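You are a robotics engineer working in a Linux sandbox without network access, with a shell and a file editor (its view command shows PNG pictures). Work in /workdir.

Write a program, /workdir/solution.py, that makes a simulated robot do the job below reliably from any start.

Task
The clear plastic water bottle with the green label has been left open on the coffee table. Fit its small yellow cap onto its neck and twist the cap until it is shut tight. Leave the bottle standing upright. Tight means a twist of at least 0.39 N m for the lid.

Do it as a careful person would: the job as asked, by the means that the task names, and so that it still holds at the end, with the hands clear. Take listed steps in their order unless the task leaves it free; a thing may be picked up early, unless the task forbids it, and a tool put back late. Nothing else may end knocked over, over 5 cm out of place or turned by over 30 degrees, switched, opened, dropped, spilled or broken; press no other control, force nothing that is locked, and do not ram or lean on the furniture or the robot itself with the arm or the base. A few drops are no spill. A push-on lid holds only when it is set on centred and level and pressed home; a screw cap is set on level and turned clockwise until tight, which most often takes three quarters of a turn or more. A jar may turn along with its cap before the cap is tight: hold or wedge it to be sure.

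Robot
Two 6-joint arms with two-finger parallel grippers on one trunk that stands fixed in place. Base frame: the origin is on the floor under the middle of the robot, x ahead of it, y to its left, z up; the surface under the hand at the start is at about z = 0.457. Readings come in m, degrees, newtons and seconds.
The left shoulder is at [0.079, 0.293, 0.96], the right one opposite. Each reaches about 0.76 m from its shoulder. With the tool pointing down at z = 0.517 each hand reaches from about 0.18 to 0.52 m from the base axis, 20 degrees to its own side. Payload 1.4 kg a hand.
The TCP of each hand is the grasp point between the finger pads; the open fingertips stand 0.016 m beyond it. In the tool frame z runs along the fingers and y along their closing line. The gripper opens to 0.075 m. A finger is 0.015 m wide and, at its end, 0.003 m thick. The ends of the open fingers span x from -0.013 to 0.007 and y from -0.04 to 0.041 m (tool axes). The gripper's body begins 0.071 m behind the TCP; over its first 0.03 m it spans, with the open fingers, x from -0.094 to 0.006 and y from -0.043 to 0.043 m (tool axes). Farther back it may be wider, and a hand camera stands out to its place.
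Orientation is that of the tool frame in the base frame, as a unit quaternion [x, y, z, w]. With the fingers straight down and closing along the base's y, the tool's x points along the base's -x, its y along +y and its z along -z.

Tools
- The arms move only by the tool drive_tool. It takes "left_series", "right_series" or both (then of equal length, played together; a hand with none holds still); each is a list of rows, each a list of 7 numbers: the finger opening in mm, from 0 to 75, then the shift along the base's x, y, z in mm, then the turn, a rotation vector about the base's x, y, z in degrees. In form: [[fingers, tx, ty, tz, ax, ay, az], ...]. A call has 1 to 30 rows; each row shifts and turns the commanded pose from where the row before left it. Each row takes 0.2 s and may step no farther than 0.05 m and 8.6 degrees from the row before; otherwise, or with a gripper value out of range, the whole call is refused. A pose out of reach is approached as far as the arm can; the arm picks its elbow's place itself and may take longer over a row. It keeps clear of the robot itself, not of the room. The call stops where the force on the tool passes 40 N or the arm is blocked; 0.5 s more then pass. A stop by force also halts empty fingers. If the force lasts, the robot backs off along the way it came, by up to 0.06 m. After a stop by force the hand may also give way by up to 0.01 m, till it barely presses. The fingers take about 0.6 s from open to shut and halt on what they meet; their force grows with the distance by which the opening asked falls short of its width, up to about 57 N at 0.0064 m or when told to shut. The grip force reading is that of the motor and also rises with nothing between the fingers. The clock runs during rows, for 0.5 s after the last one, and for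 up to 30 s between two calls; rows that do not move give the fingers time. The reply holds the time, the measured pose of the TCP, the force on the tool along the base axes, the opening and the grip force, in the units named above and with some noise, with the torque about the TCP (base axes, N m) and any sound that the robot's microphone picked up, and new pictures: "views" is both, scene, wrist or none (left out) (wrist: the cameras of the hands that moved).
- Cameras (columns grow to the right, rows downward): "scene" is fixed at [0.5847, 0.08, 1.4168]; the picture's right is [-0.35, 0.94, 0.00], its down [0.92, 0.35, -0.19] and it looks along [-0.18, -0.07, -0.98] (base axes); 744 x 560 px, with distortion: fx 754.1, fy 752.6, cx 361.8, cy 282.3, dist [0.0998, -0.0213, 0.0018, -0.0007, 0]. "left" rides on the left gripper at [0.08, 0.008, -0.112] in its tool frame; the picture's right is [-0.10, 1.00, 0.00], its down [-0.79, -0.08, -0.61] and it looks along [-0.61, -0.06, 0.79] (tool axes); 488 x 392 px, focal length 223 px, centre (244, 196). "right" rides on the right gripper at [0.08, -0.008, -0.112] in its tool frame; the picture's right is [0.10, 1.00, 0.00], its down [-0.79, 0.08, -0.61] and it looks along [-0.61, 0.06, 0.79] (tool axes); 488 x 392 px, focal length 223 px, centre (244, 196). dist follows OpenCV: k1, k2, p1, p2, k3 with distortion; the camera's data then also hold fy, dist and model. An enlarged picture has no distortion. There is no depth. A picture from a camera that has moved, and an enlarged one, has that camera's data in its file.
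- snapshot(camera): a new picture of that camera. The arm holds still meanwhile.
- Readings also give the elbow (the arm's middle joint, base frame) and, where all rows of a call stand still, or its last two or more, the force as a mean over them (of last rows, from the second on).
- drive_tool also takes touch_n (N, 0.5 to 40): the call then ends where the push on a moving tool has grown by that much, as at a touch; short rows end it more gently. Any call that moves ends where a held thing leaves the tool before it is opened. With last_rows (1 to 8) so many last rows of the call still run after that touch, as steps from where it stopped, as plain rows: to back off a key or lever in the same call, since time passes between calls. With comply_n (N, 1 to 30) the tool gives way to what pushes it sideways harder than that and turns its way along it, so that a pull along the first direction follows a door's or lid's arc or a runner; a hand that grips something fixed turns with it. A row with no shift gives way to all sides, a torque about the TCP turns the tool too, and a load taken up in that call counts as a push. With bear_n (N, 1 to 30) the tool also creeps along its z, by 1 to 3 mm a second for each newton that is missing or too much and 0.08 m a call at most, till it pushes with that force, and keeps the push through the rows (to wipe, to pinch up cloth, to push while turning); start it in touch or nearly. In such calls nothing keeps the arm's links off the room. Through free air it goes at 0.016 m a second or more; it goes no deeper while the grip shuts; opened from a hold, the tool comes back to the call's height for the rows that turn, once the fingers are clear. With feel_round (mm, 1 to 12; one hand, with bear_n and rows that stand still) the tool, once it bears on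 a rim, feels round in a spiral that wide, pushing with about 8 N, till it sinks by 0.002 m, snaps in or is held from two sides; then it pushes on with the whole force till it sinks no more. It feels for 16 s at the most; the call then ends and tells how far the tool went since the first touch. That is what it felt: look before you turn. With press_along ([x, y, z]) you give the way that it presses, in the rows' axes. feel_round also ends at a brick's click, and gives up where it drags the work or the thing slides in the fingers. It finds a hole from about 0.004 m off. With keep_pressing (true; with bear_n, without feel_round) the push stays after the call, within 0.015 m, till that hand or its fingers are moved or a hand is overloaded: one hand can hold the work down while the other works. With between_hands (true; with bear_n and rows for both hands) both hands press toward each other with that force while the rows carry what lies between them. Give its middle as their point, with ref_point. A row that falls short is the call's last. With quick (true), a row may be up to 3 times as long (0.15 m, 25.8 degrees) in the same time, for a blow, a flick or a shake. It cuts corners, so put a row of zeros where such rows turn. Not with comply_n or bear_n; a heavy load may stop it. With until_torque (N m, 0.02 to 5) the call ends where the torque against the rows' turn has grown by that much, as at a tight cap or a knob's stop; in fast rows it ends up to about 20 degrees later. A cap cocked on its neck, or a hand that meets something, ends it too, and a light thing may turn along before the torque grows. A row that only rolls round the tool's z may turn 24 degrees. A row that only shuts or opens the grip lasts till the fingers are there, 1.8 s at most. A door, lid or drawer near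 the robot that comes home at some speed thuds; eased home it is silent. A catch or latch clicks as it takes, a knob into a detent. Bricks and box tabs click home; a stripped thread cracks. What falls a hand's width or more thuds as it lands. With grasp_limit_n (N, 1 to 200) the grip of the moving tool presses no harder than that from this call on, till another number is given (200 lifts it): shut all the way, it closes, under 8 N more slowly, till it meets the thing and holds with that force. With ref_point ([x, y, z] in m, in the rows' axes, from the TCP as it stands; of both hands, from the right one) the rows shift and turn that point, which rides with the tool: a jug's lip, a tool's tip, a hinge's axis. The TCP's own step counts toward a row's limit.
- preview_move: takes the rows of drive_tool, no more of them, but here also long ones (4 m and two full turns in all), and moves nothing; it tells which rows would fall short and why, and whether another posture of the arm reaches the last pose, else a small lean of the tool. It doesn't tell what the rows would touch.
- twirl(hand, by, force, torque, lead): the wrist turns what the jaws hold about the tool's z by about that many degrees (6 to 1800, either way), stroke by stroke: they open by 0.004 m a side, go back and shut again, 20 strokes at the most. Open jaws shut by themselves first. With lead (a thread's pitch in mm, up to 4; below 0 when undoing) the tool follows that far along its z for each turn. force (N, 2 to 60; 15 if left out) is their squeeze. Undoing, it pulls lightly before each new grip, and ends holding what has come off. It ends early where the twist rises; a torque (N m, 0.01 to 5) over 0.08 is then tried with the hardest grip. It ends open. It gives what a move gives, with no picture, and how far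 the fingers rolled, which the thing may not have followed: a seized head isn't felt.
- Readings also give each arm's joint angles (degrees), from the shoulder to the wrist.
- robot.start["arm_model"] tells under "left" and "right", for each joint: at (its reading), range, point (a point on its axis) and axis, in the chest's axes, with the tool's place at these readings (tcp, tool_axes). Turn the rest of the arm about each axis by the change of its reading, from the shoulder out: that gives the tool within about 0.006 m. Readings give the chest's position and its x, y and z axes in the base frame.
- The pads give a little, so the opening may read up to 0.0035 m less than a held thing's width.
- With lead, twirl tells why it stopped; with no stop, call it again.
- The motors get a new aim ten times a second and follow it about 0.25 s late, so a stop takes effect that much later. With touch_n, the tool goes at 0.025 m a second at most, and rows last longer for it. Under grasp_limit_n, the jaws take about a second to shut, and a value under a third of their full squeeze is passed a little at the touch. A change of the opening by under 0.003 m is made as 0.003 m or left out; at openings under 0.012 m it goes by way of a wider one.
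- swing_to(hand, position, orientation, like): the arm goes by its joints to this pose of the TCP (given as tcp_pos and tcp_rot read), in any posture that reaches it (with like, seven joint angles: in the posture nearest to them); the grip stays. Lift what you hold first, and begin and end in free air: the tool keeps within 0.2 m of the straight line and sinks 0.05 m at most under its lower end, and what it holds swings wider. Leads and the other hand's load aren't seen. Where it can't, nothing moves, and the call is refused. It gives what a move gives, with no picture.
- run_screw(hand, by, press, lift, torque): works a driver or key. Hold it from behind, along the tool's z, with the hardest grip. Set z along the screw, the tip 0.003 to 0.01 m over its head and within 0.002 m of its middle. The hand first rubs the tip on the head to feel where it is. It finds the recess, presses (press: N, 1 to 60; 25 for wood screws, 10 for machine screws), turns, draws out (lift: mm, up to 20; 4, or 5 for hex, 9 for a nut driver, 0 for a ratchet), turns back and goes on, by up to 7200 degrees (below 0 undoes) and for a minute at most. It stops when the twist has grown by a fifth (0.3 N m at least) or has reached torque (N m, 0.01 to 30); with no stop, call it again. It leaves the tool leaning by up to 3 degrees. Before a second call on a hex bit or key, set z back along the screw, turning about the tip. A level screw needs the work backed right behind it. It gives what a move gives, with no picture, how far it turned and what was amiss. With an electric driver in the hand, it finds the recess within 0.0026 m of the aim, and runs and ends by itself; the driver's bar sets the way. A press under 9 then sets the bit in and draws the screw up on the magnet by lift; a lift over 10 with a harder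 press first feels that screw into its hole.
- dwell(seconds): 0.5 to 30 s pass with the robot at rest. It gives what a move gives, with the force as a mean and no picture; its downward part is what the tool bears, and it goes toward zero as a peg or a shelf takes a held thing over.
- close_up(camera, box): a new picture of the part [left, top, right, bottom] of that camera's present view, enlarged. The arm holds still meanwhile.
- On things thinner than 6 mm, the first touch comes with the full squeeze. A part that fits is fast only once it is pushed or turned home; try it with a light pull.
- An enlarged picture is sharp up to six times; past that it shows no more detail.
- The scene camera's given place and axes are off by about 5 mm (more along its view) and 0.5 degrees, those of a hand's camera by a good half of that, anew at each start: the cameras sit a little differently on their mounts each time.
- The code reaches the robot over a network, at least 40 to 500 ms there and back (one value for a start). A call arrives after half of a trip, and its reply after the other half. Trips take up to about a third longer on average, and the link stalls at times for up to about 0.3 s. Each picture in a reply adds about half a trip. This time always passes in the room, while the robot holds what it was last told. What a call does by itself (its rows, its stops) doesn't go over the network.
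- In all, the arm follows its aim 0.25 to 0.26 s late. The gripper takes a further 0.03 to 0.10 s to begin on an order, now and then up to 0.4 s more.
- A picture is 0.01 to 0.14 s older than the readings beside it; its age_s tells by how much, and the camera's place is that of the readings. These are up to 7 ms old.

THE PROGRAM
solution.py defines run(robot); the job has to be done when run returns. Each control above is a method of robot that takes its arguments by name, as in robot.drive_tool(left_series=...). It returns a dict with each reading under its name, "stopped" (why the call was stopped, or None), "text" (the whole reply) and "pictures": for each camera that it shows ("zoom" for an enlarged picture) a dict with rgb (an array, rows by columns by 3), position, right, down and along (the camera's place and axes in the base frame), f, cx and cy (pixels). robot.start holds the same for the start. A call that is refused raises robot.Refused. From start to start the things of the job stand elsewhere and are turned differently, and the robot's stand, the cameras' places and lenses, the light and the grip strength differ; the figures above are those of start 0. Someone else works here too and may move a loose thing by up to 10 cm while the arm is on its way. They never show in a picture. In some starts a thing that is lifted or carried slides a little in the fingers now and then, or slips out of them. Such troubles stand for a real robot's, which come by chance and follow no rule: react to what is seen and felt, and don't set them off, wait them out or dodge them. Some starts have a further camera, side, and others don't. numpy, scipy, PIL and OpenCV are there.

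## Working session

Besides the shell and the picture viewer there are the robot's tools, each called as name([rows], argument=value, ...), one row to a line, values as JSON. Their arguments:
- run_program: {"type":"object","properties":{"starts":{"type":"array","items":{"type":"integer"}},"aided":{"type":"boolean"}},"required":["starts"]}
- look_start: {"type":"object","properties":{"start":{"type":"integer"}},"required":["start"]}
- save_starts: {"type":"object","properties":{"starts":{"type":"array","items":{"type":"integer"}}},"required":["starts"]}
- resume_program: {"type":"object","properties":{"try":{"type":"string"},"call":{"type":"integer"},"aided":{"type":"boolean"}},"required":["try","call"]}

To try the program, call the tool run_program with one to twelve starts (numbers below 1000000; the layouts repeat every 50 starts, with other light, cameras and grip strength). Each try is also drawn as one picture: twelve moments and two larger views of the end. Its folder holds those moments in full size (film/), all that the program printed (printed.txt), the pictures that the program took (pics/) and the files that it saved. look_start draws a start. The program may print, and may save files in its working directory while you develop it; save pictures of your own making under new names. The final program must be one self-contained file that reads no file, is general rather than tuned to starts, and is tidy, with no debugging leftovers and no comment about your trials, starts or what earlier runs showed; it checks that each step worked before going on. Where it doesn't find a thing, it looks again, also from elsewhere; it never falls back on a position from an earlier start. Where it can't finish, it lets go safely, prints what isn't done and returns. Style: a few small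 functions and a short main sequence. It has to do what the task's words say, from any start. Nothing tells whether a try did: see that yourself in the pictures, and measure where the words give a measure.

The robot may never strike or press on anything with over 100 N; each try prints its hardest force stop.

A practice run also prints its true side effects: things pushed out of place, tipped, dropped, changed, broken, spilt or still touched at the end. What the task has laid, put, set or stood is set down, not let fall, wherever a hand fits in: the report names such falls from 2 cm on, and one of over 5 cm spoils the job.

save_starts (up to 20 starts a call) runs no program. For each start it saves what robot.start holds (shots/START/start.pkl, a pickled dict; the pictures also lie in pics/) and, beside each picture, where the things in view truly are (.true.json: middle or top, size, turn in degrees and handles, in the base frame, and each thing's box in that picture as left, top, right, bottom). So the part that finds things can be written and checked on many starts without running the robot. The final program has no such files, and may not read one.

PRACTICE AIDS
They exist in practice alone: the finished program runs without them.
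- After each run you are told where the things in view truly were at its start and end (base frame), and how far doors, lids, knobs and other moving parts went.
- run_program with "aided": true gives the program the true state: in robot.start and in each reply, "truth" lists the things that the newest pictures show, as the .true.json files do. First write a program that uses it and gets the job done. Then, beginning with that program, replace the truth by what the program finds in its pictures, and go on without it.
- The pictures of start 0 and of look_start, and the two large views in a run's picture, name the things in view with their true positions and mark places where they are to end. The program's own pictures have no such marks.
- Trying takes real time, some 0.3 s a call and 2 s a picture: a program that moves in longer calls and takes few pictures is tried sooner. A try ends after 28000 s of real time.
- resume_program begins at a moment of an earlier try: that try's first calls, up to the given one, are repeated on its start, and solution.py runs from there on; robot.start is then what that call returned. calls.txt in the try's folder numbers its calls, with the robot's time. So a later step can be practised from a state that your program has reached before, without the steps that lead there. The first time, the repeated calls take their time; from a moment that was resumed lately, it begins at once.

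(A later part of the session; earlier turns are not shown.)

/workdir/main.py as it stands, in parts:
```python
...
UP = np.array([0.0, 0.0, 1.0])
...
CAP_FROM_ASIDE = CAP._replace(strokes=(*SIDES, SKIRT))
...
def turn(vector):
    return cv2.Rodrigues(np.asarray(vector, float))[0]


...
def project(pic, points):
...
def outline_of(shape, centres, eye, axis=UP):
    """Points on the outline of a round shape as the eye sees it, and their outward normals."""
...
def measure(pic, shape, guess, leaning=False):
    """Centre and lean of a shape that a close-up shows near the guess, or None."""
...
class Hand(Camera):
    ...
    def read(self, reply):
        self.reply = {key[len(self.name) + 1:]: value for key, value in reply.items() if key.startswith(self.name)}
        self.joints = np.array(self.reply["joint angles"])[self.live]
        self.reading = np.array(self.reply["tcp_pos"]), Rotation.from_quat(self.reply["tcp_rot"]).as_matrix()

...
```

```bash
cd /workdir; cat > nt.sh <<'E'
#!/bin/bash
sed 's/np.float64//g; s/array//g; s/[][(),]//g; s/\. / /g; s/  */ /g' runs/$1/notes.txt | awk -v a=${2:-0} -v b=${3:-9999} '$1>=a && $1<=b' | sed 's/^\([0-9]*\) t[0-9]* /\1 /' | cut -c1-${4:-150}
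E
chmod +x nt.sh; ./nt.sh 016_start22 15 | grep -v nudge
```

```text
15 measure cap ok 518 -51.5 460.1 d 3.5 2 -3.4 lean 0 -0 q0.70 l0.88 | lid 516 -49 463 y-135 t0 bot 369 100 563 y-6 t0
17 settle right 518.4 -51.6 485.5 lag 2.4 4.6 5.3 F -3.4 -1.5 4.3 w 0.0551 0.1 miss -0.5 0.1 0.6
18 measure cap ok 517.9 -51.3 460.8 d -0 0.2 0.7 lean -0 0 q0.64 l0.89 | lid 516 -49 463 y-135 t0 bot 369 100 563 y-6 t0
19 settle right 517.6 -51.8 464.5 lag 2.3 4 5.2 F -4.2 -2.2 6.0 w 0.0551 0.1 miss 0.3 0.6 0.3
20 grip 0 20 right 517.9 -52.9 463.1 lag 2.6 2.9 3.8 F -2.1 0.3 5.1 w 0.0308 16.1
21 SET_CAP_ON | lid 507 -56 481 y-135 t2 bot 369 100 563 y-6 t0
24 grain -3 -3 10 -1 0.6 0.3 sd 1.4 1.4 1 
25 measure bottle ok 368.7 98.7 658.2 d -1.8 -2.3 1.2 lean 0 -0 q0.74 l0.74 | lid 366 97 746 y-111 t1 bot 369 100 563 y-6 t0
25 PRINT BIAS 3 0
28 rel -1.3 0.1 34.6 L -0.8 -4.2 T -2.8 0.4 35.0 t8/0 N -0.6 -0.1 2.0 lag 1.0 q 90 88
30 rel 0.1 0.1 31.2 L -0.9 -4.8 T -1.4 0.2 32.0 t8/0 N -0.7 1.1 0.5 lag 2.0 q 89 87
32 rel 0.4 0.3 26.6 L -0.8 -5.2 T -1.4 0.2 27.0 t8/0 N -1.0 0.9 0.5 lag 2.8 q 89 83
34 rel 0.7 0.2 25.2 L -0.9 -4.5 T -1.4 0.2 26.0 t8/0 N -0.4 -1.1 0.2 lag 4.2 q 88 84
36 rel 0.2 0.4 24.8 L -0.6 -4.2 T -2.0 1.0 26.0 t8/0 N -0.5 -0.3 -0.3 lag 4.8 q 88 83
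38 rel -2.5 0.2 22.8 L -0.8 -3.9 T -5.0 -0.1 24.0 t8/0 N -0.4 -0.5 0.4 lag 3.9 q 89 85
38 PRINT HOOK
40 rel -2.4 0.2 17.8 L -0.7 -5.0 T -5.0 -0.1 19.0 t9/0 N -0.6 0.3 -0.0 lag 4.5 q 78 83
42 rel -2.0 0.2 17.7 L -0.7 -5.0 T -5.0 -0.1 18.0 t9/0 N -0.2 1.3 0.0 lag 6.5 q 83 84
44 rel 1.7 0.3 16.4 L -0.3 -4.6 T -1.4 0.2 17.0 t9/0 N -0.8 0.1 -0.1 lag 7.2 q 87 84
46 rel 3.5 0.0 13.7 L -0.6 -3.5 T 0.0 0.0 14.0 t7/0 N -1.3 1.3 0.0 lag 6.6 q 84 86
46 PRINT RESULT True
47 PRINT BIAS 3 0
50 rel 0.8 -0.7 39.0 L -0.8 -3.2 T -0.8 -0.6 39.0 t7/0 N -0.6 2.1 -0.3 lag 3.2 q 85 90
53 rel -0.3 -0.6 38.2 L -0.5 -7.5 T -2.2 -0.4 38.0 t11/0 N -1.0 0.3 -0.1 lag 2.5 q 85 89
55 rel 1.2 -0.4 32.7 L -0.4 -7.8 T -1.4 0.2 33.0 t11/0 N -1.0 0.8 0.5 lag 2.4 q 90 84
57 rel -0.7 -0.4 26.9 L -0.3 -7.6 T -4.2 0.5 27.0 t11/0 N -0.8 -0.4 0.5 lag 1.6 q 89 83
59 rel -2.0 -0.4 24.2 L -0.3 -7.3 T -5.0 -0.1 25.0 t11/0 N -0.4 -0.3 0.2 lag 2.0 q 86 83
59 PRINT HOOK
61 rel -1.8 -0.3 18.0 L -0.0 -7.1 T -5.6 0.7 19.0 t11/0 N -0.6 0.1 -0.1 lag 1.7 q 85 87
63 rel -0.2 -0.2 17.4 L -0.0 -7.1 T -3.6 -0.3 18.0 t11/0 N -0.4 0.9 0.0 lag 3.2 q 86 85
65 rel 2.8 -0.2 17.1 L 0.1 -7.4 T -0.6 0.8 18.0 t12/0 N -0.2 0.5 -0.1 lag 4.9 q 87 83
65 PRINT RESULT False
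66 PRINT BIAS 3 0
69 rel 0.1 -0.8 39.7 L -1.0 -3.7 T -2.2 -0.4 40.0 t7/0 N 0.4 -0.3 -0.5 lag 3.5 q 88 87
72 rel -0.6 -0.7 38.0 L -0.2 -6.9 T -2.8 0.3 38.0 t10/0 N -0.1 0.9 -0.2 lag 2.2 q 85 86
74 rel -0.5 -0.7 32.1 L -0.1 -7.1 T -3.6 -0.3 33.0 t11/0 N -0.6 -0.1 1.2 lag 2.3 q 88 83
76 rel -2.2 -1.1 27.0 L -0.1 -6.9 T -5.8 -0.8 28.0 t11/0 N -0.3 0.8 0.7 lag 1.9 q 86 85
78 rel -2.0 -1.1 23.6 L -0.1 -6.7 T -5.0 -0.2 24.0 t11/0 N -0.1 0.7 0.3 lag 1.8 q 89 83
78 PRINT HOOK
80 rel -1.5 -0.5 18.1 L 0.2 -6.2 T -5.0 -0.2 19.0 t11/0 N -0.3 -0.0 -0.2 lag 2.2 q 83 83
82 rel 0.2 -0.4 17.5 L 0.1 -6.6 T -2.8 0.3 18.0 t11/0 N -0.4 0.2 -0.1 lag 3.7 q 86 84
84 rel 2.1 -0.3 15.4 L 0.3 -7.2 T -1.4 0.2 16.0 t11/0 N -0.2 0.1 -0.1 lag 3.5 q 88 82
84 PRINT RESULT True
85 PRINT BIAS 5 0
88 rel -1.7 -0.2 39.9 L -1.0 -3.1 T -2.8 0.3 40.0 t6/0 N 0.8 -0.9 -1.1 lag 3.2 q 90 87
91 rel -0.6 1.3 37.2 L -0.3 -7.5 T -2.6 1.7 38.0 t11/0 N 0.1 -1.1 0.2 lag 1.8 q 90 87
93 rel -1.0 1.3 32.1 L -0.3 -7.5 T -4.0 1.9 33.0 t11/0 N -1.1 -0.9 0.3 lag 1.9 q 86 84
95 rel -2.9 1.6 26.7 L -0.1 -7.5 T -6.8 2.3 27.0 t11/0 N -0.9 -0.8 0.2 lag 1.4 q 87 81
97 rel -2.8 1.4 24.7 L -0.1 -7.9 T -6.2 1.5 25.0 t11/0 N -0.5 -0.3 -0.2 lag 1.9 q 88 80
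99 rel -1.8 0.5 25.6 L -0.0 -8.2 T -4.8 1.3 26.0 t12/0 N 0.0 -0.4 0.1 lag 3.5 q 87 84
101 rel -4.0 0.5 24.4 L -0.1 -8.5 T -7.0 0.9 25.0 t12/0 N 0.2 0.5 0.1 lag 3.9 q 88 83
101 PRINT HOOK
103 rel -6.5 0.5 17.6 L 0.3 -7.5 T -9.8 1.2 18.0 t12/0 N 0.4 0.0 -0.2 lag 2.8 q 86 84
105 rel -3.9 -0.2 17.6 L 0.2 -7.6 T -6.4 0.1 17.0 t12/0 N 0.7 0.2 -0.4 lag 4.6 q 83 83
107 rel -3.0 -0.2 17.4 L 0.1 -8.2 T -5.6 0.7 17.0 t12/1 N 2.6 1.1 -0.1 lag 6.8 q 85 85
109 rel -2.1 -0.2 17.1 L 0.3 -8.8 T -3.6 -0.3 17.0 t13/1 N 4.3 0.3 0.3 lag 8.7 q 88 84
109 PRINT RESULT False
110 PRINT BIAS 1 0
113 rel -1.6 -0.9 38.9 L -0.7 -3.3 T -3.0 -1.0 39.0 t7/0 N 1.0 1.1 -0.9 lag 2.4 q 90 88
116 rel -0.4 -1.4 38.2 L -0.4 -7.4 T -2.3 -1.9 39.0 t11/0 N -0.1 1.6 0.2 lag 2.8 q 86 83
118 rel -0.0 -1.4 31.5 L -0.3 -7.5 T -3.0 -1.1 32.0 t11/0 N -1.1 1.0 0.4 lag 1.4 q 87 83
120 rel -0.1 -1.3 26.3 L -0.2 -7.2 T -3.0 -1.1 27.0 t11/0 N -0.6 0.6 0.3 lag 1.3 q 93 84
122 rel 0.8 -0.9 25.1 L -0.3 -7.8 T -2.2 -0.5 26.0 t11/0 N -0.2 0.3 -0.0 lag 2.2 q 86 86
122 PRINT HOOK
124 rel 0.3 -0.9 18.6 L 0.1 -7.4 T -3.0 -1.1 19.0 t11/0 N 0.1 -1.1 0.1 lag 1.9 q 84 83
126 rel 1.8 -0.7 17.9 L 0.0 -7.3 T -1.6 -1.2 18.0 t11/0 N -0.2 0.2 -0.6 lag 2.6 q 84 86
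128 rel 2.4 -0.6 14.7 L 0.1 -7.5 T -0.8 -0.6 15.0 t11/0 N 0.2 0.2 -0.1 lag 1.9 q 90 85
128 PRINT RESULT True
129 PRINT BIAS 3 1.5
132 rel -2.5 -0.3 39.1 L -0.7 -2.7 T -4.4 -0.9 40.0 t6/0 N 1.1 -0.4 -0.7 lag 2.8 q 89 86
135 rel -0.8 0.3 38.5 L -0.3 -8.3 T -2.8 0.3 39.0 t12/0 N -0.2 -0.7 -0.1 lag 2.8 q 92 85
137 rel -1.3 0.3 31.5 L -0.4 -7.9 T -4.2 0.5 32.0 t12/0 N -0.6 -1.5 0.5 lag 1.2 q 83 83
139 rel -1.6 0.4 26.5 L -0.3 -8.4 T -5.0 -0.1 27.0 t12/0 N -0.8 0.5 0.3 lag 1.2 q 89 85
141 rel -1.6 0.4 24.2 L -0.4 -8.0 T -5.0 -0.1 25.0 t12/0 N -0.6 -0.8 0.4 lag 1.8 q 84 85
142 PRINT HOOK
144 rel -1.0 1.1 18.6 L 0.1 -7.6 T -4.2 0.5 19.0 t12/0 N 0.0 1.6 -0.3 lag 1.8 q 79 83
146 rel 1.9 1.1 18.6 L -0.0 -7.8 T -1.2 1.6 19.0 t12/0 N 0.1 2.0 -0.2 lag 3.9 q 85 82
146 PRINT RESULT False
147 PRINT BIAS 3 -1.5
150 rel -2.7 0.8 38.5 L -0.9 -3.0 T -4.2 0.5 39.0 t6/0 N 0.9 0.4 -0.9 lag 2.0 q 90 89
153 rel -0.7 -0.8 38.3 L -0.1 -7.6 T -2.2 -0.5 39.0 t12/0 N 0.2 0.3 -0.0 lag 2.7 q 89 87
155 rel -1.4 -1.1 30.9 L -0.2 -7.3 T -4.4 -1.0 32.0 t11/0 N -0.9 0.9 0.2 lag 0.5 q 82 83
157 rel -1.5 -1.0 26.2 L -0.2 -7.7 T -4.4 -1.0 27.0 t11/0 N -0.3 0.3 0.5 lag 1.1 q 88 81
159 rel -2.5 -1.0 24.5 L -0.2 -7.4 T -5.8 -0.8 25.0 t11/0 N -0.6 0.9 0.3 lag 1.9 q 85 84
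160 PRINT HOOK
162 rel -1.7 -0.8 18.2 L 0.2 -7.1 T -5.1 -1.6 19.0 t11/0 N 0.0 -1.0 0.1 lag 1.6 q 87 86
164 rel 0.4 -0.7 17.6 L 0.4 -7.6 T -3.0 -1.1 18.0 t12/0 N -0.1 -0.8 0.1 lag 3.0 q 84 83
166 rel 2.6 -0.7 17.3 L 0.3 -7.8 T -0.8 -0.6 18.0 t12/0 N -0.0 0.3 0.0 lag 4.6 q 85 85
166 PRINT RESULT False
167 PRINT BIAS 3 0
170 rel -2.1 1.2 37.3 L -0.7 -2.9 T -4.2 0.5 38.0 t6/0 N 0.6 -0.9 -1.1 lag 0.6 q 92 84
173 rel -1.3 1.8 37.5 L -0.3 -8.2 T -3.4 1.1 38.0 t11/0 N 0.2 -1.2 0.4 lag 2.3 q 93 83
175 rel -0.8 1.4 31.1 L -0.4 -7.9 T -3.4 1.1 32.0 t11/0 N -0.7 -1.2 0.5 lag 1.3 q 87 84
177 rel -1.4 1.2 26.2 L -0.4 -7.9 T -4.8 1.3 27.0 t12/0 N -0.6 -1.0 0.1 lag 1.1 q 88 81
179 rel -2.1 1.2 25.0 L -0.3 -8.0 T -4.8 1.3 26.0 t12/0 N -0.5 -0.2 -0.2 lag 1.9 q 86 84
181 rel -1.9 0.5 24.2 L -0.3 -7.9 T -5.6 0.6 25.0 t12/0 N -0.2 -0.0 -0.1 lag 2.0 q 83 84
181 PRINT HOOK
183 rel -2.4 0.1 18.1 L -0.1 -8.0 T -5.0 -0.1 19.0 t12/0 N 0.1 0.3 0.1 lag 2.1 q 79 84
185 rel -0.5 -0.2 17.6 L -0.1 -7.6 T -3.6 -0.3 18.0 t12/0 N -0.0 0.6 0.0 lag 3.4 q 84 83
187 rel 2.3 -0.2 17.5 L -0.1 -7.9 T -0.8 -0.6 18.0 t12/0 N -0.0 0.5 -0.2 lag 5.2 q 88 81
187 PRINT RESULT False
```

```bash
cd /workdir && cat > grab.py <<'E'
# replay a run offline with its own solution.py; collect calibrated pictures handed to measure()
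import pickle,sys,os,numpy as np
def grab(run):
    log=pickle.load(open(f'/workdir/runs/{run}/log.pkl','rb')); src=open(f'/workdir/runs/{run}/solution.py').read()
    g={}; exec(src,g); out=[]; things={}
    class Fake:
        Refused=type('Refused',(Exception,),{}); start=log[0][2]; n=0
        def __getattr__(s,name):
            def call(**kw):
                s.n+=1
                if s.n>=len(log): raise SystemExit
                assert log[s.n][0]==name,(s.n,name)
                for t in log[s.n][2].get('truth') or []: things[t['name']]=t
                return log[s.n][2]
            return call
    f=Fake(); m=g['measure']
    def w(pic,shape,guess,**k):
        o=m(pic,shape,guess,**k); nm=[n for n in g if g[n] is shape][0]
        out.append(dict(run=run,n=f.n,pic=pic,shape=nm,guess=guess,got=o,lid=things.get('lid'),bot=things.get('water bottle'))); return o
    g['measure']=w; g['print']=lambda *a,**k:None
    try: g['_run'](f)
    except (SystemExit,AssertionError) as e: print('end',run,f.n,e)
    return out
if __name__=='__main__':
    for r in sys.argv[1:]: pickle.dump(grab(r),open(f'/workdir/runs/{r}/meas.pkl','wb'))
E
python3 grab.py 013_start22 015_start22 016_start22; cat > ov.py <<'E'
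import pickle,sys
exec(open('main.py').read())
ims=[]
for a in sys.argv[1:]:
    r,n=a.split(':'); M=[m for m in pickle.load(open(f'runs/{r}/meas.pkl','rb')) if m['n']==int(n)]
    for m in M:
        sh=globals()[m['shape']]; pic=m['pic']; p=measure(pic,sh,m['guess'],sh is CAP_FROM_ASIDE and m['guess'][2]>.6)
        if p is None: continue
        pts,_=outline_of(sh,p[:3],pic['position'],turn(p[3:])@UP); c=project(pic,p[:3]); k=520/(0.040*pic['f']/np.linalg.norm(p[:3]-pic['position']))
        A=np.array([[k,0,260-k*c[0]],[0,k,150-k*c[1]]]); im=cv2.warpAffine(pic['rgb'][...,::-1].copy(),A,(520,300),flags=cv2.INTER_CUBIC)
        for q in project(pic,pts): cv2.circle(im,tuple((A@np.r_[q,1]).round().astype(int)),1,(255,0,0),-1)
        ims.append(im[::-1,::-1])
while len(ims)%3: ims.append(0*ims[0])
cv2.imwrite('m.png',np.vstack([np.hstack(ims[i:i+3]) for i in range(0,len(ims),3)]))
E
python3 ov.py 016_start22:18 016_start22:28 016_start22:46 016_start22:59 015_start22:119
```

```text
end 015_start22 296 
end 016_start22 188 
```

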